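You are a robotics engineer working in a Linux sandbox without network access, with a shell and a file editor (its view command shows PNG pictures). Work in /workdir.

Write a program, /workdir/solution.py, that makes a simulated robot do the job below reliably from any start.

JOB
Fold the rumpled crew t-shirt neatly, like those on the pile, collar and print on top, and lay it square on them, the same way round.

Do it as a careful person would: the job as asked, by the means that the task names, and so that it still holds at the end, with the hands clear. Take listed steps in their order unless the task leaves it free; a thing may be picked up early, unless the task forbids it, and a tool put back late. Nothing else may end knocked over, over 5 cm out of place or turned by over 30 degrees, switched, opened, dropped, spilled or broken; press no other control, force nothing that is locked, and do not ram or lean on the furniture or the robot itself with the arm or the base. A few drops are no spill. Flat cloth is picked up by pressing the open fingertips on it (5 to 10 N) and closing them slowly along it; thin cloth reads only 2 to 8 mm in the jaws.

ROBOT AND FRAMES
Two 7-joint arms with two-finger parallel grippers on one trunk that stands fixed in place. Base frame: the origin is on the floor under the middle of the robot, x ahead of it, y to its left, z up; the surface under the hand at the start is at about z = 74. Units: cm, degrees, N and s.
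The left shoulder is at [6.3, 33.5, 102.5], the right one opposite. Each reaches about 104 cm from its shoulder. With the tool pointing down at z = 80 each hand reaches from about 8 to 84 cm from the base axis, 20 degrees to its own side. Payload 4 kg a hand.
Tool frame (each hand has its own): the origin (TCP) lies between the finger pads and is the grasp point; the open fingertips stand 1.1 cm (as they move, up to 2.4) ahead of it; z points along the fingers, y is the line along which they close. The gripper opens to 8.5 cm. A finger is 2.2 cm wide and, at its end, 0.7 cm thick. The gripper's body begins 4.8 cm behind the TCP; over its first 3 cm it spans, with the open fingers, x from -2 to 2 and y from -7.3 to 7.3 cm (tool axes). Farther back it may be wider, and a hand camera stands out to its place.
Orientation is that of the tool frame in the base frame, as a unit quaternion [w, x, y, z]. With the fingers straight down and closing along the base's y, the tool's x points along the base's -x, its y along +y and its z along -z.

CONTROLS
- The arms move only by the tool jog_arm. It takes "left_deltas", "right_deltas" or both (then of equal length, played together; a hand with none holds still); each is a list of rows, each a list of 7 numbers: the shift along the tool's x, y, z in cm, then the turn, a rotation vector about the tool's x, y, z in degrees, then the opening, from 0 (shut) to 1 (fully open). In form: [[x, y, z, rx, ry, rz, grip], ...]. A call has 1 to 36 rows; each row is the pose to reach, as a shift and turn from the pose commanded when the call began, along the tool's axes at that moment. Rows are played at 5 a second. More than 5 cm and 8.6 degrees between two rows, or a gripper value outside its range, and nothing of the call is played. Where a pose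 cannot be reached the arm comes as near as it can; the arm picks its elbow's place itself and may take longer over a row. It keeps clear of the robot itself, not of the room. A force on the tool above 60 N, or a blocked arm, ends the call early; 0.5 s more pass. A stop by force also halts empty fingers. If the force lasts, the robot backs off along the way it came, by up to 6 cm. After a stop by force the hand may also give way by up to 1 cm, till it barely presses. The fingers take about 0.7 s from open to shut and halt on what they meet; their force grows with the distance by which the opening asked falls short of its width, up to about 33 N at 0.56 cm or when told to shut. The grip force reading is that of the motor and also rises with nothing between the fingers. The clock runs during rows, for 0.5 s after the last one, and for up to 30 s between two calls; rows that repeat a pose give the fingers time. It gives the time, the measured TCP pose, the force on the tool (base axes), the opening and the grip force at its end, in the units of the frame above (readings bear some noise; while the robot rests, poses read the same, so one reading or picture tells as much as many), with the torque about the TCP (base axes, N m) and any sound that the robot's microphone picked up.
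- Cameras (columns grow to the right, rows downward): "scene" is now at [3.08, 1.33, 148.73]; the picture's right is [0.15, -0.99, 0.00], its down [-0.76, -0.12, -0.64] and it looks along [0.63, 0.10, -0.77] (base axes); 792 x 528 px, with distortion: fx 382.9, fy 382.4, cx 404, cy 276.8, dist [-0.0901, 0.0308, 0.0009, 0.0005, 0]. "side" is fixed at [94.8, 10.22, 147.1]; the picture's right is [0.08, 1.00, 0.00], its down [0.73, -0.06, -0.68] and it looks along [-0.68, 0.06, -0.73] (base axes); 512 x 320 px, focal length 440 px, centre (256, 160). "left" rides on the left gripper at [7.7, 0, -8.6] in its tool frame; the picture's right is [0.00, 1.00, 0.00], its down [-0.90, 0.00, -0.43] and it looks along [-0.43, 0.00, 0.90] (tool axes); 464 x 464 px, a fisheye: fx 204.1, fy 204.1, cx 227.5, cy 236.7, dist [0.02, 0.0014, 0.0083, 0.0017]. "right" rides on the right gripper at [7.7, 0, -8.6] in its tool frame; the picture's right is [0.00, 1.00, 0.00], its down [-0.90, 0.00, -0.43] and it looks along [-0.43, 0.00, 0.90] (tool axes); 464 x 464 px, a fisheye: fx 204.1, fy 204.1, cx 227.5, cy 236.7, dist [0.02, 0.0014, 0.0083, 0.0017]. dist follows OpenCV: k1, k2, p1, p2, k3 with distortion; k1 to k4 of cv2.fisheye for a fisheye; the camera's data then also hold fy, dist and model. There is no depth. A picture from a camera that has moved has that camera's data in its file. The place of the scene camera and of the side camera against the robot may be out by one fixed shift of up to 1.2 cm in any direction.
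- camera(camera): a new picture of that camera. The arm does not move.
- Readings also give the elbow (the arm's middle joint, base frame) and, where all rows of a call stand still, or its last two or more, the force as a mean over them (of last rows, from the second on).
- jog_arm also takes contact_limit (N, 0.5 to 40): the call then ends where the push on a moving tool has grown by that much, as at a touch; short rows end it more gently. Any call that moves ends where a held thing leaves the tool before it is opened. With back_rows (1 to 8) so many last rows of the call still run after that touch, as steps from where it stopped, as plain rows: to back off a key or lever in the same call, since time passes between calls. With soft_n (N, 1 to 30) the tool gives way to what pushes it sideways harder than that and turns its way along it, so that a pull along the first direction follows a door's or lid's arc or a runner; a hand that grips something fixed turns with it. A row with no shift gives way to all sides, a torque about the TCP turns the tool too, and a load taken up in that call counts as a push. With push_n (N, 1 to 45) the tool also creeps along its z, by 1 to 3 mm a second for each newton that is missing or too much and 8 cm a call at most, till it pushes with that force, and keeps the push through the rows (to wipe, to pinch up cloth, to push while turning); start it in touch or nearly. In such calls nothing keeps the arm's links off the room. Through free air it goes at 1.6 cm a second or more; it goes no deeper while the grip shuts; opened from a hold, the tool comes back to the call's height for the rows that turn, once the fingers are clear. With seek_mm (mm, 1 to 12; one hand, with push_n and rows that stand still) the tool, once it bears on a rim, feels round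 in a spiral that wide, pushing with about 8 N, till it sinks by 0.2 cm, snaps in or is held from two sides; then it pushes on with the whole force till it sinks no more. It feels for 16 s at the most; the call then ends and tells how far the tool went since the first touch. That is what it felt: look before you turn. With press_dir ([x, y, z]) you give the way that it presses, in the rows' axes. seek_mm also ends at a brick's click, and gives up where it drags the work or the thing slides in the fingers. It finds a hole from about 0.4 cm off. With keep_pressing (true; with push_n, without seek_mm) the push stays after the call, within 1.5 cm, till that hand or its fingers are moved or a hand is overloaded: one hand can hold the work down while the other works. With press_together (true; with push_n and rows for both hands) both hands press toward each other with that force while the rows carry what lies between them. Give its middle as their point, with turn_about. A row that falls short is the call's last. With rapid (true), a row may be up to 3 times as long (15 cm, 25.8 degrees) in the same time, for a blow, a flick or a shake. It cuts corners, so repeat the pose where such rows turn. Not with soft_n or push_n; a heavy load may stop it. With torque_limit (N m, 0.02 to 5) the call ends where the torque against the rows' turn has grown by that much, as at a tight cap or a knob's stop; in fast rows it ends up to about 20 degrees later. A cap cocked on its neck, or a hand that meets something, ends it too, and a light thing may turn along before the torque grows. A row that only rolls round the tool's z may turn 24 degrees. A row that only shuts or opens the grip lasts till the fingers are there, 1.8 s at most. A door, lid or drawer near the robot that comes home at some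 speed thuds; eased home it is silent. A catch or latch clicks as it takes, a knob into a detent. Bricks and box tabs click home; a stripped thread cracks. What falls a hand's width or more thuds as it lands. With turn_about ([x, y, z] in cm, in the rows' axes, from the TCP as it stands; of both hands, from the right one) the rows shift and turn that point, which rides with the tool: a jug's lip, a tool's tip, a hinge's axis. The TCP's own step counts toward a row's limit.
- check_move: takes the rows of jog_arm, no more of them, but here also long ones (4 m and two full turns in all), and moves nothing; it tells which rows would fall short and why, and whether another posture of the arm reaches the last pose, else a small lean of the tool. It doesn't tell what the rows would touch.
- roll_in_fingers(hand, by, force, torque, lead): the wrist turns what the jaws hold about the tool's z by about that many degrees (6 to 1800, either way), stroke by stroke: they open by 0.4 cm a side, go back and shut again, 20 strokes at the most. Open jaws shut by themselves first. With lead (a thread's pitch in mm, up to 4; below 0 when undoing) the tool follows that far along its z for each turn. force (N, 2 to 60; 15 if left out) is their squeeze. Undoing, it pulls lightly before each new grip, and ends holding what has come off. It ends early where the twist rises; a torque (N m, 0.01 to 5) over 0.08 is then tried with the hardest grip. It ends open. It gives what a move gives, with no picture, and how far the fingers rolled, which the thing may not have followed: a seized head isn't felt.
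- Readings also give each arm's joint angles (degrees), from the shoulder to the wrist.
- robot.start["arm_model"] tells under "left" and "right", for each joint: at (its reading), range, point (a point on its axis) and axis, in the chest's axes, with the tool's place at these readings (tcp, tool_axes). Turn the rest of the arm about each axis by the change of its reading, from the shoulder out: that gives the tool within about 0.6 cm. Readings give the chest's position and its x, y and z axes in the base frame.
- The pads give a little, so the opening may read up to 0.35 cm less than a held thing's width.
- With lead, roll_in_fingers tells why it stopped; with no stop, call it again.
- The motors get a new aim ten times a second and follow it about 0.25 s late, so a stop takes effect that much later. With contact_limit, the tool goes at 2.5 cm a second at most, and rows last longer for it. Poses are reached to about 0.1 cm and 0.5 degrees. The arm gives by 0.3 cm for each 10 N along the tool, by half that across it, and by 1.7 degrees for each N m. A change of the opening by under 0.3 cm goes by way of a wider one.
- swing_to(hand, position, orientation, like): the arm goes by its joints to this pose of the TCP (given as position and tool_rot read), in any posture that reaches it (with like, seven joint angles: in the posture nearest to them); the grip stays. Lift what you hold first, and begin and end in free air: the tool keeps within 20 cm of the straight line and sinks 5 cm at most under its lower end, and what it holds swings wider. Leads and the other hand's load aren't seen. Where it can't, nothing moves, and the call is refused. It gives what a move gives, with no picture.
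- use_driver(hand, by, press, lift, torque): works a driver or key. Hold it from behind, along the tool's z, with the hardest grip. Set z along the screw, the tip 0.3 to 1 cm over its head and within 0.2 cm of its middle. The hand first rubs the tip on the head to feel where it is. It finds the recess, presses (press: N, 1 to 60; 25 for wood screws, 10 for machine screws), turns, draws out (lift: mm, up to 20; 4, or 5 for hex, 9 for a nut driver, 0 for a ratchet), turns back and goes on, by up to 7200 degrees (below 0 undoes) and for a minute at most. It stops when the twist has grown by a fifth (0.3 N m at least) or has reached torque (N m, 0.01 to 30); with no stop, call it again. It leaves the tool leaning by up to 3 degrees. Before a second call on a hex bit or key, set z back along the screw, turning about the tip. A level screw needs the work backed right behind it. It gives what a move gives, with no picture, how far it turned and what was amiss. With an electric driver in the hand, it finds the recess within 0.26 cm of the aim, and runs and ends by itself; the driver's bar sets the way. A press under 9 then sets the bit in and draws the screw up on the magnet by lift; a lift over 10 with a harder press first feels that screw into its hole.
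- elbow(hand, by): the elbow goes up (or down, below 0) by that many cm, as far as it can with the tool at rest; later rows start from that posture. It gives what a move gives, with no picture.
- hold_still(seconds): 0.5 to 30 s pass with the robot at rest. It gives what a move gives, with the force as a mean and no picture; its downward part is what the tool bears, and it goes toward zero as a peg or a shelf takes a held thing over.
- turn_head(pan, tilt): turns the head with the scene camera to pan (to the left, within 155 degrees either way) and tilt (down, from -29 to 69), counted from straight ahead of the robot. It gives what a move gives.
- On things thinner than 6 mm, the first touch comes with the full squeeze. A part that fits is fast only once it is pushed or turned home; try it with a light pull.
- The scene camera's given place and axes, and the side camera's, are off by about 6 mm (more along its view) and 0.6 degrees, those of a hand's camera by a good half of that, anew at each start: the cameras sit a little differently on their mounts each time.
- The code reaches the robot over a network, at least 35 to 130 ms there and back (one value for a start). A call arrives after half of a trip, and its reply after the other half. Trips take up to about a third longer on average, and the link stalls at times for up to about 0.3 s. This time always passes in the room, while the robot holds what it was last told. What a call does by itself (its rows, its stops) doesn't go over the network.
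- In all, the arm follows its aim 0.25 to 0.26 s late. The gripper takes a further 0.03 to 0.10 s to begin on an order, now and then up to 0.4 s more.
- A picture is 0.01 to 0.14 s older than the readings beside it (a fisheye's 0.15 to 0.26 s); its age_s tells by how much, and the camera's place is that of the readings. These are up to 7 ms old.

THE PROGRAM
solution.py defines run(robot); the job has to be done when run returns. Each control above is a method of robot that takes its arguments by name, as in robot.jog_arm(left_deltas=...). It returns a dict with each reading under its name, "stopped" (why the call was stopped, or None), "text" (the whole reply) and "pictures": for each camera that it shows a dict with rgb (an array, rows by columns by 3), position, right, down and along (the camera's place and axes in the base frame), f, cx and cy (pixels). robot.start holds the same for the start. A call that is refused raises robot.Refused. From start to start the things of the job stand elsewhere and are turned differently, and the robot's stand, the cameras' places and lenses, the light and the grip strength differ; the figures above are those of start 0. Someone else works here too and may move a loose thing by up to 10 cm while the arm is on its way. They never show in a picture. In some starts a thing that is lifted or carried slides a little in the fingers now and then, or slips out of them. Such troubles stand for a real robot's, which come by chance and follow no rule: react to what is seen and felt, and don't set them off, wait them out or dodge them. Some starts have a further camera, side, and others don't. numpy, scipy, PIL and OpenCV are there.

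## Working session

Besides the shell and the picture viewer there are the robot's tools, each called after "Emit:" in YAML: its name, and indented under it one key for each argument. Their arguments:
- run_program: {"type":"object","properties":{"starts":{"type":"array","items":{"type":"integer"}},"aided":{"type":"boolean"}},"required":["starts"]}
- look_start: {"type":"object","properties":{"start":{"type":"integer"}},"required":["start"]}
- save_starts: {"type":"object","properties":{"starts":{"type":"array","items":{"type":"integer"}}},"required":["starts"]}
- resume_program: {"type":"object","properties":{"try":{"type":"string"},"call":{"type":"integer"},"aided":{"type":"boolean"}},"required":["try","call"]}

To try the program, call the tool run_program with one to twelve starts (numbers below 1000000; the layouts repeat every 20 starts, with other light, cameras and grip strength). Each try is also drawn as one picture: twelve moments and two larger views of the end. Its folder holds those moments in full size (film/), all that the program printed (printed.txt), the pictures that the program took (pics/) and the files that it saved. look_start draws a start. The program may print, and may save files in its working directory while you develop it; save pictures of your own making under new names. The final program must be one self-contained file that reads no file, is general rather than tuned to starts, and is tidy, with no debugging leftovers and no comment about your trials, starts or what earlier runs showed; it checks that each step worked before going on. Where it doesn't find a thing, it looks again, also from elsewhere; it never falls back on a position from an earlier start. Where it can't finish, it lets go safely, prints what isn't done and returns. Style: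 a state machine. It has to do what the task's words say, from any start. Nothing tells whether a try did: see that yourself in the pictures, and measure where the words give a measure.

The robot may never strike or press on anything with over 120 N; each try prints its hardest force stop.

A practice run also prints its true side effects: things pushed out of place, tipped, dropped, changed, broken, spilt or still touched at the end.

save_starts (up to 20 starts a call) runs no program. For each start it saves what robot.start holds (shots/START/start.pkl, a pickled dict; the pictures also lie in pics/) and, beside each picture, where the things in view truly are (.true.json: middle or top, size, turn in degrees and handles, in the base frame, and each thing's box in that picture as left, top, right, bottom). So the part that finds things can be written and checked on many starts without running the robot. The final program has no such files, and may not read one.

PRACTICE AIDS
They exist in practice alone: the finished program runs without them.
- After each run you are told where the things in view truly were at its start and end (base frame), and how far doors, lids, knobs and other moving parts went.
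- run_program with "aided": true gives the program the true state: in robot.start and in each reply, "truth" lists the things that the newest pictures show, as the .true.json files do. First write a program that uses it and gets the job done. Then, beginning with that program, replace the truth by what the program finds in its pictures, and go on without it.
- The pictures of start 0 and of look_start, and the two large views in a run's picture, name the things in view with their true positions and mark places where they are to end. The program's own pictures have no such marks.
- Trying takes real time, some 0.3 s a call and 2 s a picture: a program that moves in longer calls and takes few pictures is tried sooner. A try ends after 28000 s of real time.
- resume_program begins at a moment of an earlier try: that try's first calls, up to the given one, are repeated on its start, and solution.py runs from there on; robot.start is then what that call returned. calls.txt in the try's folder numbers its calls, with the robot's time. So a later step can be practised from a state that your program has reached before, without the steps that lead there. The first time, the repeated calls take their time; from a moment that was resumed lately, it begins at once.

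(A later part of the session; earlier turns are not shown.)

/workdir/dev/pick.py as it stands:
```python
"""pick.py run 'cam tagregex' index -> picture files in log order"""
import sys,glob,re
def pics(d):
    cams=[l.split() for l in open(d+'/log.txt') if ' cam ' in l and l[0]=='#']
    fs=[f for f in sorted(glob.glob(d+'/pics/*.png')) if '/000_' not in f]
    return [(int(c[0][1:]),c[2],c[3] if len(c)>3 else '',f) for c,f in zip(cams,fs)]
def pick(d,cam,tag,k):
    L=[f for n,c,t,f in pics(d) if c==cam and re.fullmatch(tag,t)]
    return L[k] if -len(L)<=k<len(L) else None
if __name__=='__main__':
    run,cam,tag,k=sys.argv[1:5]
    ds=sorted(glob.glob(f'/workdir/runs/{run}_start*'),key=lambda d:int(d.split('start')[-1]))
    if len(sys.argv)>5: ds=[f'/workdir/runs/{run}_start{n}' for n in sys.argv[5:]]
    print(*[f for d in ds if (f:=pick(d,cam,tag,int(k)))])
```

Emit:
run_program:
  starts: [2042,3165,4287,5309,6432,7556,8677,9799,10821,21948,33060,44186]
  aided: false

```text
start 2042: the program ran to its end; ended at 181 s after 89 calls; force stops 0; side effects: none; picture: runs/017_start2042/film.png
truly, at the start (base frame, cm): blue crew t-shirt middle [59.3, 10.2, 78.4], its own corners (two of the hem, then the upper outer ends) [[68.7, 11.0, 74.4], [58.3, 8.4, 74.2], [67.4, 22.8, 75.2], [66.2, 4.3, 74.1]], the middle of its top edge [48.4, 13.4, 74.5], 12% lying open; folded crew t-shirt middle [53.5, -36.6, 77.7], turned -90.0 degrees; folded crew t-shirt middle [54.1, -36.4, 75.7], turned -93.0 degrees
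truly, at the end (base frame, cm): blue crew t-shirt middle [52.6, -35.9, 79.9], its own corners (two of the hem, then the upper outer ends) [[67.1, -32.7, 78.9], [64.4, -42.0, 78.9], [56.2, -32.8, 78.9], [60.8, -39.1, 79.4]], the middle of its top edge [70.0, -38.3, 78.9], 30% lying open; folded crew t-shirt middle [53.5, -36.6, 77.7], turned -90.0 degrees; folded crew t-shirt middle [54.1, -36.4, 75.7], turned -93.0 degrees
get ready
survey
take corner
spread
survey
fold in half
survey
fold sides onto pile
pat flat
inspect
done: the shirt is folded and lies square on the pile

start 3165: the program ran to its end; ended at 237 s after 124 calls; force stops 0; side effects: none; picture: runs/017_start3165/film.png
truly, at the start (base frame, cm): blue crew t-shirt middle [57.7, 14.7, 78.4], its own corners (two of the hem, then the upper outer ends) [[48.3, 13.9, 74.4], [58.7, 16.6, 74.2], [49.6, 2.2, 75.2], [50.8, 20.7, 74.1]], the middle of its top edge [68.6, 11.6, 74.5], 12% lying open
truly, at the end (base frame, cm): blue crew t-shirt middle [51.4, -38.5, 79.7], its own corners (two of the hem, then the upper outer ends) [[66.4, -33.1, 78.9], [66.8, -45.7, 78.9], [55.1, -37.2, 78.8], [56.0, -41.7, 79.5]], the middle of its top edge [67.9, -37.5, 79.0], 30% lying open; folded crew t-shirt middle [51.4, -38.0, 77.7], turned -89.0 degrees; folded crew t-shirt middle [52.0, -37.5, 75.7], turned -91.0 degrees
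get ready
survey
take corner
spread
survey
fold in half
survey
fold sides onto pile
pat flat
inspect
stroke out pleat
pat flat
inspect
done: the shirt is folded and lies square on the pile

start 4287: the program ran to its end; ended at 183 s after 95 calls; force stops 0; side effects: none; picture: runs/017_start4287/film.png
truly, at the start (base frame, cm): blue crew t-shirt middle [57.7, 14.8, 78.4], its own corners (two of the hem, then the upper outer ends) [[48.3, 13.9, 74.4], [58.7, 16.6, 74.2], [49.6, 2.2, 75.2], [50.8, 20.7, 74.1]], the middle of its top edge [68.6, 11.6, 74.5], 12% lying open; folded crew t-shirt middle [54.4, -31.7, 77.7], turned -94.0 degrees; folded crew t-shirt middle [54.9, -31.9, 75.7], turned -97.0 degrees; shirt board middle [54.3, -31.4, 74.4], turned -96.0 degrees
truly, at the end (base frame, cm): blue crew t-shirt middle [54.0, -31.0, 79.8], its own corners (two of the hem, then the upper outer ends) [[71.7, -24.3, 79.6], [66.4, -37.2, 78.9], [59.4, -28.1, 78.8], [60.2, -34.2, 79.4]], the middle of its top edge [71.3, -33.3, 78.9], 29% lying open; folded crew t-shirt middle [54.4, -31.7, 77.7], turned -94.0 degrees; folded crew t-shirt middle [54.9, -31.9, 75.7], turned -97.0 degrees
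get ready
survey
take corner
spread
survey
fold in half
survey
fold sides onto pile
pat flat
inspect
done: the shirt is folded and lies square on the pile

start 5309: the program ran to its end; ended at 174 s after 93 calls; force stops 0; side effects: none; picture: runs/017_start5309/film.png
truly, at the start (base frame, cm): blue crew t-shirt middle [59.3, 10.2, 78.4], its own corners (two of the hem, then the upper outer ends) [[68.7, 11.0, 74.4], [58.3, 8.4, 74.2], [67.4, 22.8, 75.2], [66.2, 4.3, 74.1]], the middle of its top edge [48.4, 13.4, 74.5], 12% lying open; folded crew t-shirt middle [53.7, -34.4, 77.7], turned -92.0 degrees; folded crew t-shirt middle [54.2, -34.3, 75.7], turned -94.0 degrees; shirt board middle [53.5, -34.1, 74.4], turned -93.0 degrees
truly, at the end (base frame, cm): blue crew t-shirt middle [53.2, -33.5, 79.9], its own corners (two of the hem, then the upper outer ends) [[71.1, -27.4, 79.1], [67.3, -43.7, 78.9], [57.6, -31.1, 78.8], [56.1, -37.2, 79.3]], the middle of its top edge [68.4, -34.1, 79.4], 28% lying open; folded crew t-shirt middle [53.7, -34.4, 77.7], turned -92.0 degrees; folded crew t-shirt middle [54.2, -34.3, 75.7], turned -94.0 degrees
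get ready
survey
take corner
spread
survey
fold in half
survey
fold sides onto pile
pat flat
inspect
done: the shirt is folded and lies square on the pile

start 6432: the program ran to its end; ended at 182 s after 92 calls; force stops 0; side effects: none; picture: runs/017_start6432/film.png
truly, at the start (base frame, cm): blue crew t-shirt middle [57.7, 14.7, 78.4], its own corners (two of the hem, then the upper outer ends) [[48.3, 13.9, 74.4], [58.7, 16.6, 74.2], [49.6, 2.2, 75.2], [50.8, 20.7, 74.1]], the middle of its top edge [68.6, 11.6, 74.5], 12% lying open; folded crew t-shirt middle [53.1, -29.1, 77.7], turned -82.0 degrees; folded crew t-shirt middle [53.3, -27.9, 75.7], turned -85.0 degrees; shirt board middle [52.9, -28.9, 74.4], turned -84.0 degrees
truly, at the end (base frame, cm): blue crew t-shirt middle [51.6, -28.9, 79.9], its own corners (two of the hem, then the upper outer ends) [[67.3, -21.3, 78.9], [65.5, -32.5, 78.8], [56.6, -25.9, 79.0], [57.2, -30.5, 80.3]], the middle of its top edge [67.8, -26.9, 79.2], 29% lying open; folded crew t-shirt middle [53.1, -29.1, 77.7], turned -82.0 degrees
get ready
survey
take corner
spread
survey
fold in half
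survey
fold sides onto pile
pat flat
inspect
done: the shirt is folded and lies square on the pile

start 7556: the program ran to its end; ended at 188 s after 94 calls; force stops 0; side effects: none; picture: runs/017_start7556/film.png
truly, at the start (base frame, cm): blue crew t-shirt middle [57.7, 14.7, 78.4], its own corners (two of the hem, then the upper outer ends) [[48.3, 13.9, 74.4], [58.7, 16.6, 74.2], [49.6, 2.2, 75.2], [50.8, 20.7, 74.1]], the middle of its top edge [68.6, 11.6, 74.5], 12% lying open
truly, at the end (base frame, cm): blue crew t-shirt middle [50.4, -39.4, 79.9], its own corners (two of the hem, then the upper outer ends) [[64.1, -31.6, 78.9], [63.5, -43.4, 78.9], [55.7, -35.4, 79.3], [57.0, -38.2, 79.3]], the middle of its top edge [68.0, -39.0, 78.9], 30% lying open; folded crew t-shirt middle [52.4, -39.5, 77.7], turned -85.0 degrees; folded crew t-shirt middle [52.7, -38.6, 75.7], turned -88.0 degrees
get ready
survey
take corner
spread
survey
fold in half
survey
fold sides onto pile
pat flat
inspect
done: the shirt is folded and lies square on the pile

start 8677: the program ran to its end; ended at 178 s after 92 calls; force stops 0; side effects: none; picture: runs/017_start8677/film.png
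truly, at the start (base frame, cm): blue crew t-shirt middle [59.3, 10.2, 78.4], its own corners (two of the hem, then the upper outer ends) [[68.7, 11.0, 74.4], [58.3, 8.4, 74.2], [67.4, 22.8, 75.2], [66.2, 4.3, 74.1]], the middle of its top edge [48.4, 13.4, 74.5], 12% lying open; folded crew t-shirt middle [55.6, -36.0, 77.7], turned -99.0 degrees; folded crew t-shirt middle [56.0, -35.8, 75.7], turned -101.0 degrees
truly, at the end (base frame, cm): blue crew t-shirt middle [54.9, -36.6, 79.8], its own corners (two of the hem, then the upper outer ends) [[73.2, -31.5, 78.9], [67.5, -44.3, 78.8], [60.5, -35.1, 78.8], [57.0, -39.2, 79.9]], the middle of its top edge [71.0, -37.8, 79.3], 29% lying open; folded crew t-shirt middle [55.6, -36.0, 77.7], turned -99.0 degrees; folded crew t-shirt middle [56.0, -35.8, 75.7], turned -101.0 degrees
get ready
survey
take corner
spread
survey
fold in half
survey
fold sides onto pile
pat flat
inspect
done: the shirt is folded and lies square on the pile

start 9799: the program ran to its end; ended at 184 s after 97 calls; force stops 0; side effects: none; picture: runs/017_start9799/film.png
truly, at the start (base frame, cm): blue crew t-shirt middle [57.7, 14.7, 78.4], its own corners (two of the hem, then the upper outer ends) [[48.3, 13.9, 74.4], [58.7, 16.6, 74.2], [49.6, 2.2, 75.2], [50.8, 20.7, 74.1]], the middle of its top edge [68.6, 11.6, 74.5], 12% lying open; folded crew t-shirt middle [53.6, -37.4, 77.7], turned -94.0 degrees; folded crew t-shirt middle [54.0, -37.6, 75.7], turned -96.0 degrees; shirt board middle [53.4, -37.2, 74.4], turned -95.0 degrees
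truly, at the end (base frame, cm): blue crew t-shirt middle [52.3, -37.0, 79.9], its own corners (two of the hem, then the upper outer ends) [[68.3, -35.2, 79.1], [66.3, -45.2, 78.8], [53.8, -34.5, 79.2], [58.2, -40.9, 79.3]], the middle of its top edge [67.6, -39.1, 79.2], 29% lying open; folded crew t-shirt middle [53.6, -37.4, 77.7], turned -94.0 degrees; folded crew t-shirt middle [54.0, -37.6, 75.7], turned -96.0 degrees
get ready
survey
take corner
spread
survey
fold in half
survey
fold sides onto pile
pat flat
inspect
done: the shirt is folded and lies square on the pile

start 10821: the program ran to its end; ended at 171 s after 94 calls; force stops 0; side effects: none; picture: runs/017_start10821/film.png
truly, at the start (base frame, cm): blue crew t-shirt middle [59.3, 10.2, 78.4], its own corners (two of the hem, then the upper outer ends) [[68.7, 11.0, 74.4], [58.3, 8.4, 74.2], [67.4, 22.8, 75.2], [66.2, 4.3, 74.1]], the middle of its top edge [48.4, 13.4, 74.5], 12% lying open; folded crew t-shirt middle [56.0, -34.1, 77.7], turned -94.0 degrees; folded crew t-shirt middle [56.5, -34.2, 75.7], turned -96.0 degrees; shirt board middle [55.9, -33.8, 74.4], turned -95.0 degrees
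truly, at the end (base frame, cm): blue crew t-shirt middle [55.4, -33.6, 79.8], its own corners (two of the hem, then the upper outer ends) [[71.1, -29.4, 78.9], [69.3, -38.7, 78.9], [60.4, -31.2, 78.9], [60.5, -36.0, 79.7]], the middle of its top edge [72.2, -35.2, 79.1], 29% lying open; folded crew t-shirt middle [56.0, -34.1, 77.7], turned -94.0 degrees; folded crew t-shirt middle [56.5, -34.2, 75.7], turned -96.0 degrees
get ready
survey
take corner
spread
survey
fold in half
survey
fold sides onto pile
pat flat
inspect
done: the shirt is folded and lies square on the pile

start 21948: the program ran to its end; ended at 184 s after 96 calls; force stops 0; side effects: none; picture: runs/017_start21948/film.png
truly, at the start (base frame, cm): blue crew t-shirt middle [57.7, 14.7, 78.4], its own corners (two of the hem, then the upper outer ends) [[48.3, 13.9, 74.4], [58.7, 16.6, 74.2], [49.6, 2.2, 75.2], [50.8, 20.7, 74.1]], the middle of its top edge [68.6, 11.6, 74.5], 12% lying open
truly, at the end (base frame, cm): blue crew t-shirt middle [54.6, -37.8, 79.9], its own corners (two of the hem, then the upper outer ends) [[70.4, -32.4, 79.0], [68.5, -43.8, 78.9], [56.1, -35.4, 78.8], [60.0, -40.2, 79.9]], the middle of its top edge [70.8, -38.0, 79.4], 28% lying open; folded crew t-shirt middle [54.9, -37.9, 77.7], turned -85.0 degrees; folded crew t-shirt middle [55.2, -37.0, 75.7], turned -87.0 degrees
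get ready
survey
take corner
spread
survey
fold in half
survey
fold sides onto pile
pat flat
inspect
done: the shirt is folded and lies square on the pile

start 33060: the program ran to its end; ended at 183 s after 93 calls; force stops 0; side effects: none; picture: runs/017_start33060/film.png
truly, at the start (base frame, cm): blue crew t-shirt middle [57.7, 14.8, 78.4], its own corners (two of the hem, then the upper outer ends) [[48.3, 13.9, 74.4], [58.7, 16.6, 74.2], [49.6, 2.2, 75.2], [50.8, 20.7, 74.1]], the middle of its top edge [68.6, 11.6, 74.5], 12% lying open; folded crew t-shirt middle [54.3, -33.7, 77.7], turned -79.0 degrees; folded crew t-shirt middle [54.5, -32.5, 75.7], turned -82.0 degrees; shirt board middle [54.1, -33.5, 74.4], turned -81.0 degrees
truly, at the end (base frame, cm): blue crew t-shirt middle [53.6, -33.2, 79.9], its own corners (two of the hem, then the upper outer ends) [[66.5, -24.2, 78.9], [65.4, -35.4, 79.3], [56.4, -30.2, 78.8], [62.0, -32.5, 79.3]], the middle of its top edge [71.9, -32.5, 78.9], 31% lying open; folded crew t-shirt middle [54.3, -33.7, 77.7], turned -79.0 degrees; folded crew t-shirt middle [54.5, -32.5, 75.7], turned -82.0 degrees
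get ready
survey
take corner
spread
survey
fold in half
survey
fold sides onto pile
pat flat
inspect
done: the shirt is folded and lies square on the pile

start 44186: the program ran to its end; ended at 174 s after 92 calls; force stops 0; side effects: none; picture: runs/017_start44186/film.png
truly, at the start (base frame, cm): blue crew t-shirt middle [59.3, 10.2, 78.4], its own corners (two of the hem, then the upper outer ends) [[68.7, 11.0, 74.4], [58.3, 8.4, 74.2], [67.4, 22.8, 75.2], [66.2, 4.3, 74.1]], the middle of its top edge [48.4, 13.4, 74.5], 12% lying open; folded crew t-shirt middle [55.5, -32.3, 77.7], turned -87.0 degrees; folded crew t-shirt middle [55.9, -31.6, 75.7], turned -90.0 degrees; shirt board middle [55.4, -32.0, 74.4], turned -89.0 degrees
truly, at the end (base frame, cm): blue crew t-shirt middle [55.1, -32.3, 79.8], its own corners (two of the hem, then the upper outer ends) [[70.6, -24.6, 78.9], [67.1, -38.2, 78.9], [60.2, -30.7, 78.8], [62.5, -33.8, 80.0]], the middle of its top edge [73.0, -32.9, 78.9], 30% lying open; folded crew t-shirt middle [55.5, -32.3, 77.7], turned -87.0 degrees; folded crew t-shirt middle [55.9, -31.6, 75.7], turned -90.0 degrees
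get ready
survey
take corner
spread
survey
fold in half
survey
fold sides onto pile
pat flat
inspect
done: the shirt is folded and lies square on the pile
```

```bash
cd /workdir/dev; python3 meas.py 017; cmp /workdir/solution.py /workdir/dev/final_v17.py && echo same; wc /workdir/solution.py
```

```text
2042 u [-14.4  13.8] v [-16.8  16.1] box [-14.7 -18. ] [14.1 17.4] print [-0.7 -0.6] 54 area 926
3165 u [-14.3  15.7] v [-16.5  16.9] box [-14.9 -17.7] [16.9 17.1] print [-0.3 -0. ] 49 area 994
4287 u [-14.6  14. ] v [-17.   16.4] box [-15.3 -18.1] [14.6 17.1] print [-0.7  0.2] 42 area 947
5309 u [-14.8  13.7] v [-16.3  16.4] box [-15.5 -17.1] [14.2 16.7] print [-0.9  0.8] 49 area 932
6432 u [-14.5  14.2] v [-14.8  16.9] box [-15.1 -15.8] [14.5 17.5] print [-0.5  1.4] 49 area 916
7556 u [-14.7  14.7] v [-15.8  17.8] box [-15.3 -17.3] [15.1 18.9] print [0.4 0.3] 51 area 989
8677 u [-14.   15.3] v [-16.2  16.6] box [-14.7 -17.7] [15.6 16.9] print [ 0.3 -0.1] 49 area 956
9799 u [-14.6  14.6] v [-15.3  16.5] box [-14.9 -16.3] [16.1 16.9] print [-0.9  0.8] 47 area 932
10821 u [-14.7  14.2] v [-16.3  16.2] box [-15.1 -17.5] [14.5 16.5] print [0.2 0. ] 46 area 937
21948 u [-14.5  14.7] v [-16.3  16.5] box [-15.2 -17.4] [15.5 16.9] print [-0.7  0.1] 47 area 945
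33060 u [-15.2  14. ] v [-17.1  16.9] box [-15.7 -18.6] [14.6 17.7] print [-0.5  0.2] 47 area 973
44186 u [-14.5  14.3] v [-17.1  16.2] box [-14.9 -18.1] [14.7 16.7] print [-0.6  0.3] 52 area 958
same
  932  5295 45048 /workdir/solution.py
```

View /tmp/a.png

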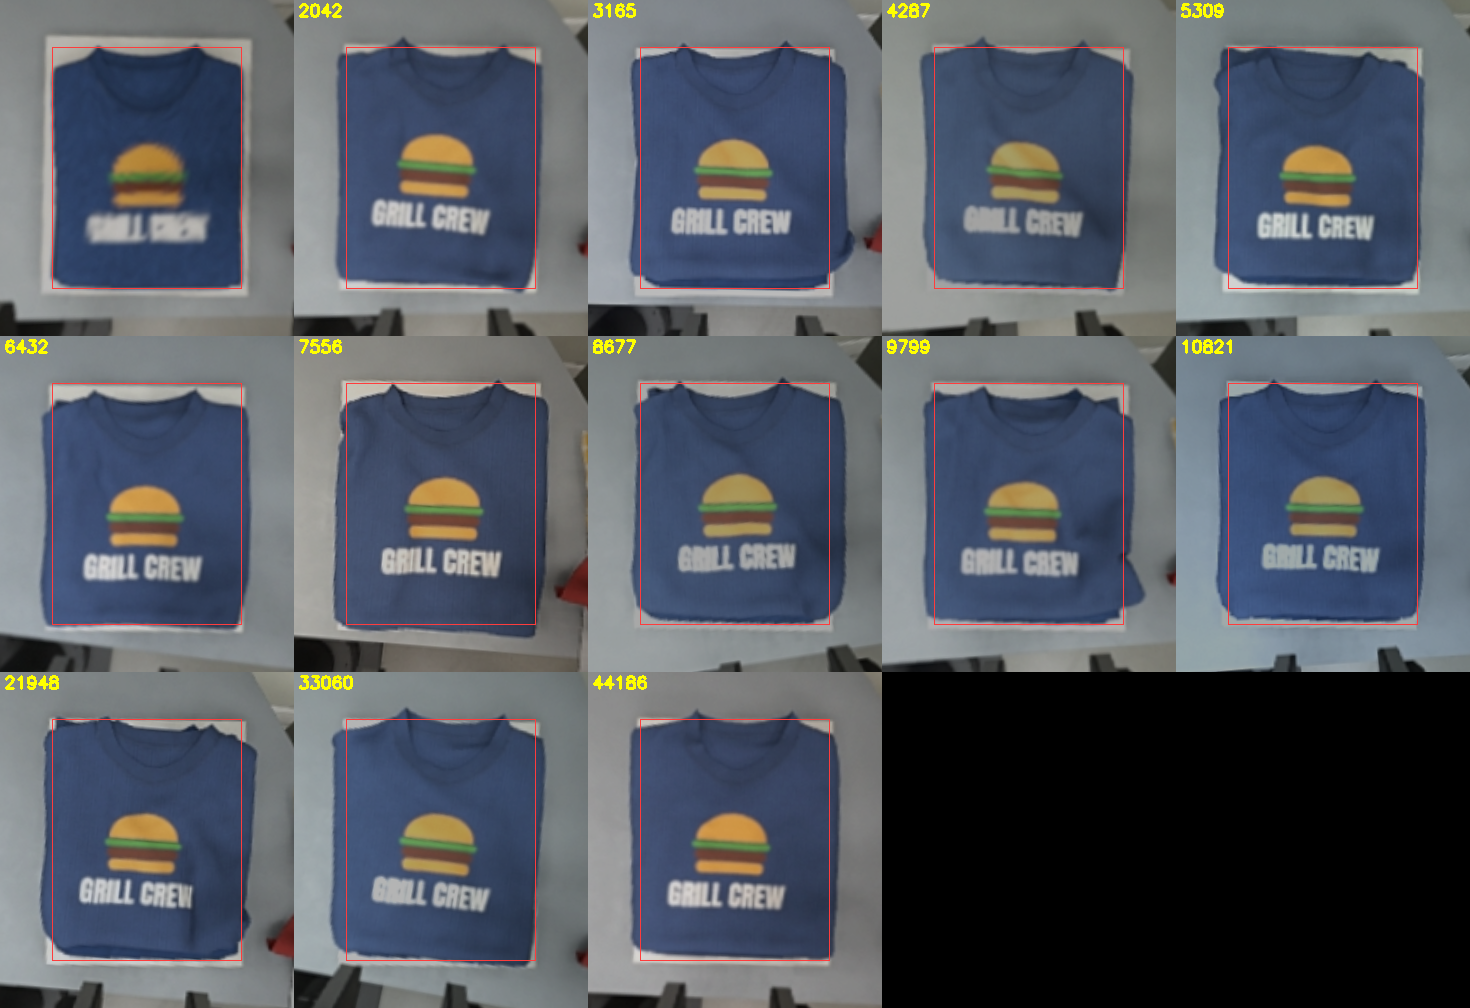

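```bash
cd /workdir; cat solution.py | sed -n 1,470p
```

```text
"""Fold a rumpled t-shirt and lay it square on the pile of folded ones.

The hands take two opposite corners and drape the shirt over the table, print up. They lift it by
the shoulders and fold it in half, then lift it along one side fold and lower it onto the pile so
that both sides turn under. After every step the cameras show which step comes next.
"""
from collections import namedtuple

import cv2
import numpy as np
from scipy import ndimage, optimize
from scipy.spatial.transform import Rotation

HANDS = ("left", "right")
SIDE = {"left": 1, "right": -1}
OTHER = {"left": "right", "right": "left"}
TABLE_Z, PILE_Z = 74.0, 78.7
PILE_SIZE = (27.0, 34.5)

# ---------------------------------------------------------------- charts: the table seen from above

CELL = 0.25
ORIGIN = np.array([10.0, -70.0])
GRID = ORIGIN + CELL * np.stack(np.mgrid[:420, :540], -1)
WORK_AREA = np.all((GRID > [22, -57]) & (GRID < [108, 57]), axis=-1)
Chart = namedtuple("Chart", "cloth orange letters bare creases")


def unit(v):
    return np.asarray(v, float) / (np.linalg.norm(v) + 1e-9)


def heading(v):
    return float(np.degrees(np.arctan2(v[1], v[0])))


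def toward(angle):
    return np.array([np.cos(np.radians(angle)), np.sin(np.radians(angle))])


def sample(chart, points):
    cells = np.moveaxis((np.asarray(points) - ORIGIN) / CELL, -1, 0)
    return ndimage.map_coordinates(chart, cells, order=1, mode="nearest")


def depth_inside(mask):
    """Distance to the outline in cm: above 0 inside the mask, below 0 outside."""
    inside, outside = ndimage.distance_transform_edt(mask), ndimage.distance_transform_edt(~mask)
    return ndimage.gaussian_filter(np.where(mask, inside - 0.5, 0.5 - outside), 1.0) * CELL


def area(mask):
    return float(mask.sum()) * CELL ** 2


def blobs(mask, least):
    """The connected parts of a chart that cover at least so many square cm, largest first."""
    labels, count = ndimage.label(mask)
    sizes = np.bincount(labels.ravel(), minlength=count + 1)
    return [labels == i for i in np.argsort(-sizes) if i and sizes[i] * CELL ** 2 >= least]


def outline(mask):
    rings = cv2.findContours(mask.astype(np.uint8), cv2.RETR_EXTERNAL, cv2.CHAIN_APPROX_NONE)[0]
    return ORIGIN + CELL * max(rings, key=len)[:, 0, ::-1]


class Frame:
    """Axes on a shirt: v runs from the collar to the hem, u to the left of v."""

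    def __init__(self, origin, angle):
        self.origin, self.angle = np.array(origin, float), float(angle)
        self.v, self.u = toward(angle), toward(angle + 90)

    def world(self, uv):
        return self.origin + np.asarray(uv, float) @ np.array([self.u, self.v])

    def local(self, points):
        return (np.asarray(points, float) - self.origin) @ np.array([self.u, self.v]).T


def beyond_pile(pile, points):
    """How far points lie outside the pile's outline."""
    return np.max(np.abs(pile.local(points)) - np.divide(PILE_SIZE, 2), axis=-1)


class View:
    """One picture, sorted by colour into blue cloth, orange print, white lettering and bare surface."""

    def __init__(self, picture, cast):
        self.cam = picture
        rgb = cv2.GaussianBlur(picture["rgb"].astype(np.float32), (0, 0), 0.7) + 6
        self.blue = np.log(rgb[..., 2] / rgb[..., 0]) - cast
        self.light = rgb.mean(-1)

    @staticmethod
    def cast_of(picture):
        """The camera's colour cast, from the brightest part of a picture of the table."""
        rgb = picture["rgb"].reshape(-1, 3).astype(float) + 6
        rgb = rgb[rgb.sum(1) >= np.percentile(rgb.sum(1), 80)]
        return float(np.median(np.log(rgb[:, 2] / rgb[:, 0])))

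    def project(self, points):
        cam = self.cam
        offset = np.asarray(points, float) - cam["position"]
        x, y, z = (offset @ np.asarray(cam[axis]) for axis in ("right", "down", "along"))
        k = cam.get("dist", np.zeros(5))
        if cam.get("model") == "fisheye":
            radius = np.hypot(x, y) + 1e-9
            angle = np.arctan2(radius, z)
            bent = angle * np.polyval([k[3], k[2], k[1], k[0], 1], angle ** 2)
            a, b = x / radius * bent, y / radius * bent
            seen = bent * cam["f"] < 0.47 * self.light.shape[0]
        else:
            x, y = x / np.maximum(z, 1), y / np.maximum(z, 1)
            r2 = x * x + y * y
            gain = np.polyval([k[4], k[1], k[0], 1], r2)
            a = x * gain + 2 * k[2] * x * y + k[3] * (r2 + 2 * x * x)
            b = y * gain + 2 * k[3] * x * y + k[2] * (r2 + 2 * y * y)
            seen = (z > 1) & (r2 < 3)
        col, row = a * cam["f"] + cam["cx"], b * cam.get("fy", cam["f"]) + cam["cy"]
        seen &= (col > 0) & (row > 0) & (col < self.light.shape[1] - 1) & (row < self.light.shape[0] - 1)
        return col.astype(np.float32), row.astype(np.float32), seen

    def chart(self, z):
        """The picture as a chart of the level z; the cloth includes its print and lettering."""
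        col, row, seen = self.project(np.dstack([GRID, np.full(GRID.shape[:2], z)]))
        blue, light = (cv2.remap(image, col, row, cv2.INTER_LINEAR) for image in (self.blue, self.light))
        cloth = ndimage.binary_opening(seen & (blue > 0.27) & (light > 14))
        brightness = light / (np.median(light[cloth]) if cloth.any() else 255)
        orange = ndimage.binary_opening(seen & (blue < -0.3) & (brightness > 1.3), iterations=2)
        orange &= ndimage.binary_dilation(cloth, iterations=20)
        cloth = ndimage.binary_fill_holes(cloth | ndimage.binary_dilation(orange, iterations=2))
        letters = ndimage.binary_erosion(cloth, iterations=4) & (np.abs(blue) < 0.3) & (brightness > 1.6)
        bare = seen & (np.abs(blue) < 0.25)
        if bare.any():
            bare &= light > 0.4 * np.percentile(light[bare], 90)
        bare = ndimage.binary_opening(bare & ~cloth, iterations=2)
        creases = 1 - light / (ndimage.grey_closing(light, size=9) + 1e-6)
        return Chart(cloth, orange, letters, np.any([np.zeros_like(bare), *blobs(bare, 60)], axis=0), creases)


class Shape:
    """The shirt as one view shows it on the table; the pile and what it hides count as unseen."""

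    def __init__(self, view, pile, z=TABLE_Z + 0.3):
        cloth, orange, _, bare, self.creases = view.chart(z)
        eye = np.asarray(view.cam["position"])
        margin = 1.0 + 0.035 * np.linalg.norm(eye - [*pile.origin, PILE_Z])
        for level in (z, PILE_Z):
            clear = beyond_pile(pile, eye[:2] + (GRID - eye[:2]) * (eye[2] - level) / (eye[2] - z)) > margin
            cloth, bare = cloth & clear, bare & clear
        self.parts = blobs(cloth & WORK_AREA, 20)
        self.mask = self.parts[0] if self.parts else np.zeros_like(cloth)
        self.print = orange & self.mask
        self.edge = GRID[self.mask & ndimage.binary_dilation(bare, iterations=2)]
        gap, nearest = ndimage.distance_transform_edt(~(self.mask | bare), return_indices=True)
        self.depth = depth_inside(self.mask[tuple(nearest)])
        self.unseen = ndimage.gaussian_filter((gap * CELL > 0.8).astype(float), 2)

    def cloth_near(self, point, radius):
        return GRID[np.any([self.mask, *self.parts], axis=0) & (np.linalg.norm(GRID - point, axis=-1) < radius)]

    def free_corner(self, allowed, preferred, radius=6.0):
        """The sharpest corner of the outline, rather one in the preferred direction; and where it points.

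        A sleeve has one long straight edge only. One that points to the left is taken some way along
        that edge, so that the opposite corner of the hem hangs lower than the other sleeve.
        """
        ring, size = outline(self.mask), 2 * int(radius / CELL) + 1
        disc = cv2.getStructuringElement(cv2.MORPH_ELLIPSE, (size, size)).astype(np.float32)
        cover = cv2.filter2D((self.depth > 0).astype(np.float32), -1, disc / disc.sum())
        ring = np.roll(ring, -np.argmin(sample(cover + self.unseen + ~allowed, ring) - 0.004 * ring @ preferred), axis=0)
        point, edges = ring[0], []
        for path in (ring, ring[::-1]):
            distance = np.linalg.norm(path - point, axis=1)
            edge = path[:max(3, np.argmax(distance > 22))]
            edges.append((np.sqrt(abs(np.linalg.eigvalsh(np.cov(edge.T))[0])), path[np.argmax(distance > 5.5)]))
        (bend, place), (other_bend, _) = sorted(edges, key=lambda edge: edge[0])
        if other_bend > bend + 0.4 and place[1] < point[1] - 3:
            point = place
        return point, unit(point - self.cloth_near(point, radius).mean(0))

    def tip_near(self, point, direction, radius=5.5):
        """The end of the cloth in a direction, or None if it does not end within this circle."""
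        cloth = self.cloth_near(point, radius)
        if len(cloth) < 30:
            return None
        ahead = cloth @ direction
        tip = cloth[ahead > ahead.max() - 1.5].mean(0)
        tip += direction * (ahead.max() - tip @ direction)
        return tip if (tip - point) @ direction < radius - 0.5 else None

    def edge_near(self, point, inward, reach=3.0):
        """Where a line through a point enters the cloth, or None."""
        line = point + np.arange(-reach, reach, 0.1)[:, None] * inward
        inside = sample(self.depth, line) > 0
        return line[np.argmax(inside)] if inside.any() and not inside[0] else None

    def drift_from(self, other, point):
        """The shift that lays another view's outline on this one round a point, or None if they differ."""
        edge = self.edge[(np.linalg.norm(self.edge - point, axis=1) < 20) & (sample(other.unseen, self.edge) < 0.3)]
        if len(edge) < 20:
            return None
        fit = optimize.least_squares(lambda shift: np.r_[sample(other.depth, edge - shift) - 0.15, 0.3 * shift],
                                     [0.01, 0.01], loss="cauchy", f_scale=0.5)
        return fit.x if np.mean(np.abs(fit.fun[:-2]) < 0.6) > 0.6 else None


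# ---------------------------------------------------------------- reading the shirt and the pile

NECK_HALF, NECK_DIP, SHOULDER_SLOPE = 7.0, 1.8, 0.48
SHIRT_LENGTH, PRINT_V, PRINT_AREA, LETTERS_AREA = 69.0, 18.7, 50.0, 47.0
MISSING = "nothing new lies on the pile"


def collar_line(u, dip=NECK_DIP):
    """The shirt's upper outline: the dip of the neck between two sloping shoulders."""
    u = np.abs(u)
    return np.where(u < NECK_HALF, dip * (1 - (u / NECK_HALF) ** 2), (u - NECK_HALF) * SHOULDER_SLOPE)


def find_collar(shape):
    """The frame at the neck that fits the outline and the print best, and its misfit in cm.

    The back of the shirt may fill the dip of the neck, so the depth of the dip is fitted too.
    """
    u = np.arange(-20.0, 21)
    weight = np.where(np.abs(u) <= NECK_HALF + 1, 1.0, 0.6)
    chest = np.array([[a, b] for a in (-9, 0, 9) for b in (8, 14)], float)
    middle, share = GRID[shape.print].mean(0), min(1.0, area(shape.print) / PRINT_AREA)

    def misfit(pose):
        frame = Frame(pose[:2], pose[2])
        points = frame.world(np.c_[u, collar_line(u, pose[3])])
        unseen = sample(shape.unseen, points)
        return np.r_[weight * (1 - unseen) * sample(shape.depth, points), 0.5 * weight * unseen,
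                     np.minimum(sample(shape.depth, frame.world(chest)) - 2, 0),
                     share * (frame.local(middle) - [0, PRINT_V + 1]) * [0.6, 0.2], 0.2 * (pose[3] - NECK_DIP)]

    guesses = [np.r_[point, heading(middle - point), NECK_DIP / 2] for point in outline(shape.mask)[::4]]
    guesses.sort(key=lambda pose: np.sum(misfit(pose) ** 2))
    best = min((optimize.least_squares(misfit, pose, x_scale=[1, 1, 5, 1], diff_step=1e-3, max_nfev=20)
                for pose in guesses[:10]), key=lambda fit: fit.cost)
    return Frame(best.x[:2], (best.x[2] + 180) % 360 - 180), float(np.sqrt(2 * best.cost / np.sum(weight ** 2)))


def find_fold(shape, angle):
    """The frame of a shirt folded in half, with v about along this heading, and its length; or None."""
    if area(shape.print) < 0.7 * PRINT_AREA:
        return None
    middle = GRID[shape.print].mean(0)
    for _ in range(2):
        uv = Frame(middle, angle).local(shape.edge)
        uv = uv[(np.abs(uv[:, 0]) < 17) & (uv[:, 1] > 0)]
        if len(uv) < 60:
            return None
        slope, beyond = np.polyfit(uv[:, 0], uv[:, 1], 1)
        angle -= np.degrees(np.arctan(slope))
    if np.std(uv[:, 1] - slope * uv[:, 0]) > 0.9:
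        return None
    return Frame(middle - PRINT_V * toward(angle), angle), PRINT_V + beyond + 0.15


def cross_creases(creases, frame, u_range, v_range):
    """On each side of the shirt, how dark the deepest crosswise crease in this patch is, and its place."""
    found = []
    for side in (1, -1):
        patch = frame.world(np.stack(np.meshgrid(side * np.arange(*u_range, CELL), np.arange(*v_range, CELL)), -1))
        dark = sample(creases, patch)
        found.append((dark.max(0).mean(), patch[dark.mean(1).argmax()].mean(0)))
    return found


def shoulder_creases(creases, frame):
    """How dark the creases beside the collar are; a collar tucked under makes dark ones."""
    return [dark for dark, _ in cross_creases(creases, frame, (8, 12), (5, 13))]


def find_stack(view, z=PILE_Z):
    """The frame at the middle of the pile of folded shirts, or None."""
    cloth, orange, letters, _, _ = view.chart(z)
    for mask in blobs(cloth, 600):
        centre, sides, angle = cv2.minAreaRect(outline(mask).astype(np.float32))
        if min(area(mask & orange), area(mask & letters)) < 0.5 * PRINT_AREA or area(mask) < 0.85 * sides[0] * sides[1]:
            continue
        frame = Frame(centre, angle if sides[0] > sides[1] else angle + 90)
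        if (GRID[mask & letters].mean(0) - GRID[mask & orange].mean(0)) @ frame.v < 0:
            frame = Frame(centre, frame.angle + 180)
        if np.allclose(sorted(sides), PILE_SIZE, atol=3.5):
            return Frame(centre, frame.angle % 360)
    return None


def print_frame(chart, pile):
    """The frame at the neck of the shirt on top of the pile."""
    return Frame(GRID[chart.orange & (beyond_pile(pile, GRID) < 0)].mean(0) - PRINT_V * pile.v, pile.angle)


def find_pleat(chart, pile):
    """Where a pleat runs along the lower edge of the shirt on top of the pile, or None."""
    creases = cross_creases(chart.creases, print_frame(chart, pile), (9.8, 12), (22, 31))
    dark, place = max(creases, key=lambda crease: crease[0])
    return place if dark > 0.17 else None


def packet_flaw(chart, pile):
    """What is wrong with the shirt on top of the pile, or None if it is folded and lies square."""
    uv, beyond = pile.local(GRID), beyond_pile(pile, GRID)
    parts = [part for part in blobs(chart.cloth, 20) if beyond[part].min() < 0]
    cloth = np.any([np.zeros_like(chart.cloth), *parts], axis=0)
    if area(cloth & (beyond > -0.5)) < 20:
        return MISSING
    if area(cloth & (beyond > 2.5)) > 12:
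        return "cloth sticks out over the pile's edge"
    orange, letters = cloth & chart.orange, cloth & chart.letters
    if area(orange) < 0.75 * PRINT_AREA or area(letters) < 0.72 * LETTERS_AREA:
        return "the print is partly covered"
    if np.linalg.norm(uv[orange].mean(0) - [0, PRINT_V - PILE_SIZE[1] / 2]) > 3.5:
        return "the print is off the pile's middle"
    if abs(np.polyfit(*uv[letters].T, 1)[0]) > np.tan(np.radians(10)):
        return "the print is askew"
    if max(shoulder_creases(chart.creases, print_frame(chart, pile))) > 0.2:
        return "the collar does not lie flat"
    return None

# ---------------------------------------------------------------- moving the arms

SHOULDER = {hand: np.array([6.0, 33.2 * SIDE[hand], 102.5]) for hand in HANDS}
WRIST_TO_TCP, WRIST_REACH = 31.0, 68.5
FINGERS_DOWN = Rotation.from_quat([0, 1, 0, 0])
FULL_GAP, TIP_AHEAD, TIP_HALF_WIDTH, HOVER = 8.5, 2.4, 1.1, 15.0
ELBOW_LIMIT_Y, WRIST_LIMIT_Y = 45.0, 47.0


class Trouble(Exception):
    """A step did not work out."""


def at(xy, z):
    return np.array([xy[0], xy[1], z], float)


def leaned(lean):
    """The turn that tips downward fingers toward the level vector lean, by its length in degrees."""
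    return Rotation.from_rotvec([lean[1], -lean[0], 0], degrees=True)


def reach_lean(hand, position):
    """The least outward lean with which the arm comfortably reaches a place."""
    offset = np.asarray(position) - SHOULDER[hand]
    distance = np.linalg.norm(offset)
    corner = (distance ** 2 + WRIST_TO_TCP ** 2 - WRIST_REACH ** 2) / (2 * WRIST_TO_TCP * distance)
    lean = np.degrees(np.arctan2(np.hypot(*offset[:2]), -offset[2]) - np.arccos(np.clip(corner, -1, 0.96)))
    return max(0.0, lean, 1.35 * (position[2] - 112)) * unit(offset[:2])


class Pose:
    """A hand's place, its yaw (at 180 the camera is on the far side), finger gap and lean.

    What is left out stays as it is; a lean left out follows from the reach.
    """

    def __init__(self, position=None, yaw=None, gap=None, lean=None):
        self.position, self.yaw, self.gap, self.lean = position, yaw, gap, lean

    def after(self, old, hand):
        position = old.position if self.position is None else np.asarray(self.position, float)
        lean = old.lean if self.position is None else reach_lean(hand, position)
        return Pose(position, old.yaw if self.yaw is None else self.yaw, old.gap if self.gap is None else self.gap,
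                    lean if self.lean is None else np.asarray(self.lean, float))

    def rotation(self):
        return leaned(self.lean) * Rotation.from_euler("z", self.yaw, degrees=True) * FINGERS_DOWN

    def raised(self, by):
        """The same pose, drawn back along the fingers."""
        return Pose(self.position - by * self.rotation().apply([0, 0, 1]), self.yaw, self.gap, self.lean)

    def blend(self, goal, share, hand):
        position = self.position + share * (goal.position - self.position)
        extra = [pose.lean - reach_lean(hand, pose.position) for pose in (self, goal)]
        return Pose(position, self.yaw + share * (goal.yaw - self.yaw), goal.gap,
                    reach_lean(hand, position) + (1 - share) * extra[0] + share * extra[1])


def touch_pose(hand, point, yaw, gap, least_lean=0, level=TABLE_Z):
    """A pose with both fingertips on a surface, as near to this yaw as the reach and the wall allow."""
    for change in sorted(range(-90, 91, 10), key=abs):
        square = toward(yaw + change)
        square *= np.sign(square @ (point - SHOULDER[hand][:2]))
        for angle in range(least_lean, 39, 2):
            sin, cos = np.sin(np.radians(angle)), np.cos(np.radians(angle))
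            pose = Pose(at(point - 1.2 * sin * square, level + TIP_AHEAD * cos + TIP_HALF_WIDTH * sin),
                        yaw + change, gap, angle * square)
            if pose.raised(WRIST_TO_TCP + HOVER).position[1] > max(point[1], WRIST_LIMIT_Y) + 0.1:
                break
            if np.linalg.norm(pose.raised(WRIST_TO_TCP).position - SHOULDER[hand]) <= WRIST_REACH + angle / 15:
                return pose
    raise Trouble("the cloth is out of reach")


def nearest_yaw(closing, usual):
    """Of the two yaws that close the fingers along this heading, the one nearer to the usual one."""
    return (closing - usual) % 180 + usual - 90


class Arms:
    """Straight moves of one or both hands, and pinching cloth."""

    def __init__(self, robot):
        self.robot, self.reading = robot, robot.start
        self.gap, self.yaw = dict.fromkeys(HANDS, FULL_GAP), dict.fromkeys(HANDS, 180.0)

    def take(self, reading):
        self.reading = reading
        return reading

    def position(self, hand):
        return np.array(self.reading[hand + "_position"], float)

    def rotation(self, hand):
        return Rotation.from_quat(np.roll(self.reading[hand + "_tool_rot"], -1))

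    def force(self, hand):
        return np.array(self.reading[hand + "_ft_force"], float)

    def pull(self, angle=0):
        """The tension between the hands, when the line between them faces this heading."""
        left, right = (np.array(self.reading.get(hand + "_mean force") or self.force(hand)) for hand in HANDS)
        return (right - left)[:2] @ toward(angle + 90) / 2

    def pose(self, hand):
        fingers = self.rotation(hand).apply([0, 0, 1])
        lean = np.degrees(np.arccos(np.clip(-fingers[2], -1, 1))) * unit(fingers[:2])
        yaw = heading((leaned(lean).inv() * self.rotation(hand)).apply([-1, 0, 0]))
        return Pose(self.position(hand), (yaw - self.yaw[hand] + 180) % 360 + self.yaw[hand] - 180, self.gap[hand], lean)

    def above(self, hand, z):
        """The pose straight above the hand that is at least so high."""
        return Pose(at(self.position(hand), max(z, self.position(hand)[2])))

    def holds(self, hand):
        return self.gap[hand] == 0 and self.reading[hand + "_finger_gap"] > 0.08

    def swing(self, hand, pose, posture):
        pose = pose.after(self.pose(hand), hand)
        self.take(self.robot.swing_to(hand=hand, position=pose.position.tolist(), like=posture,
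                                      orientation=np.roll(pose.rotation().as_quat(), 1).tolist()))
        self.yaw[hand] = pose.yaw

    def move(self, *legs, step=4.5):
        """Play legs like {"left": Pose(...)} one after another."""
        hands = [hand for hand in HANDS if any(hand in leg for leg in legs)]
        now, path = {hand: self.pose(hand) for hand in hands}, []
        for leg in legs:
            goal = {hand: leg.get(hand, Pose()).after(now[hand], hand) for hand in hands}
            path += self.steps(now, goal, step)
            now = goal
        for first in range(0, len(path), 36):
            batch = path[first:first + 36]
            rows = {hand + "_deltas": [self.row(hand, poses[hand]) for poses in batch] for hand in hands}
            self.jog(**rows)
            for hand, pose in batch[-1].items():
                self.gap[hand], self.yaw[hand] = pose.gap, pose.yaw
                if np.linalg.norm(pose.position - self.position(hand)) > 4:
                    raise Trouble(f"the {hand} hand fell short of its goal")

    def jog(self, **arguments):
        if self.take(self.robot.jog_arm(**arguments))["stopped"]:
```

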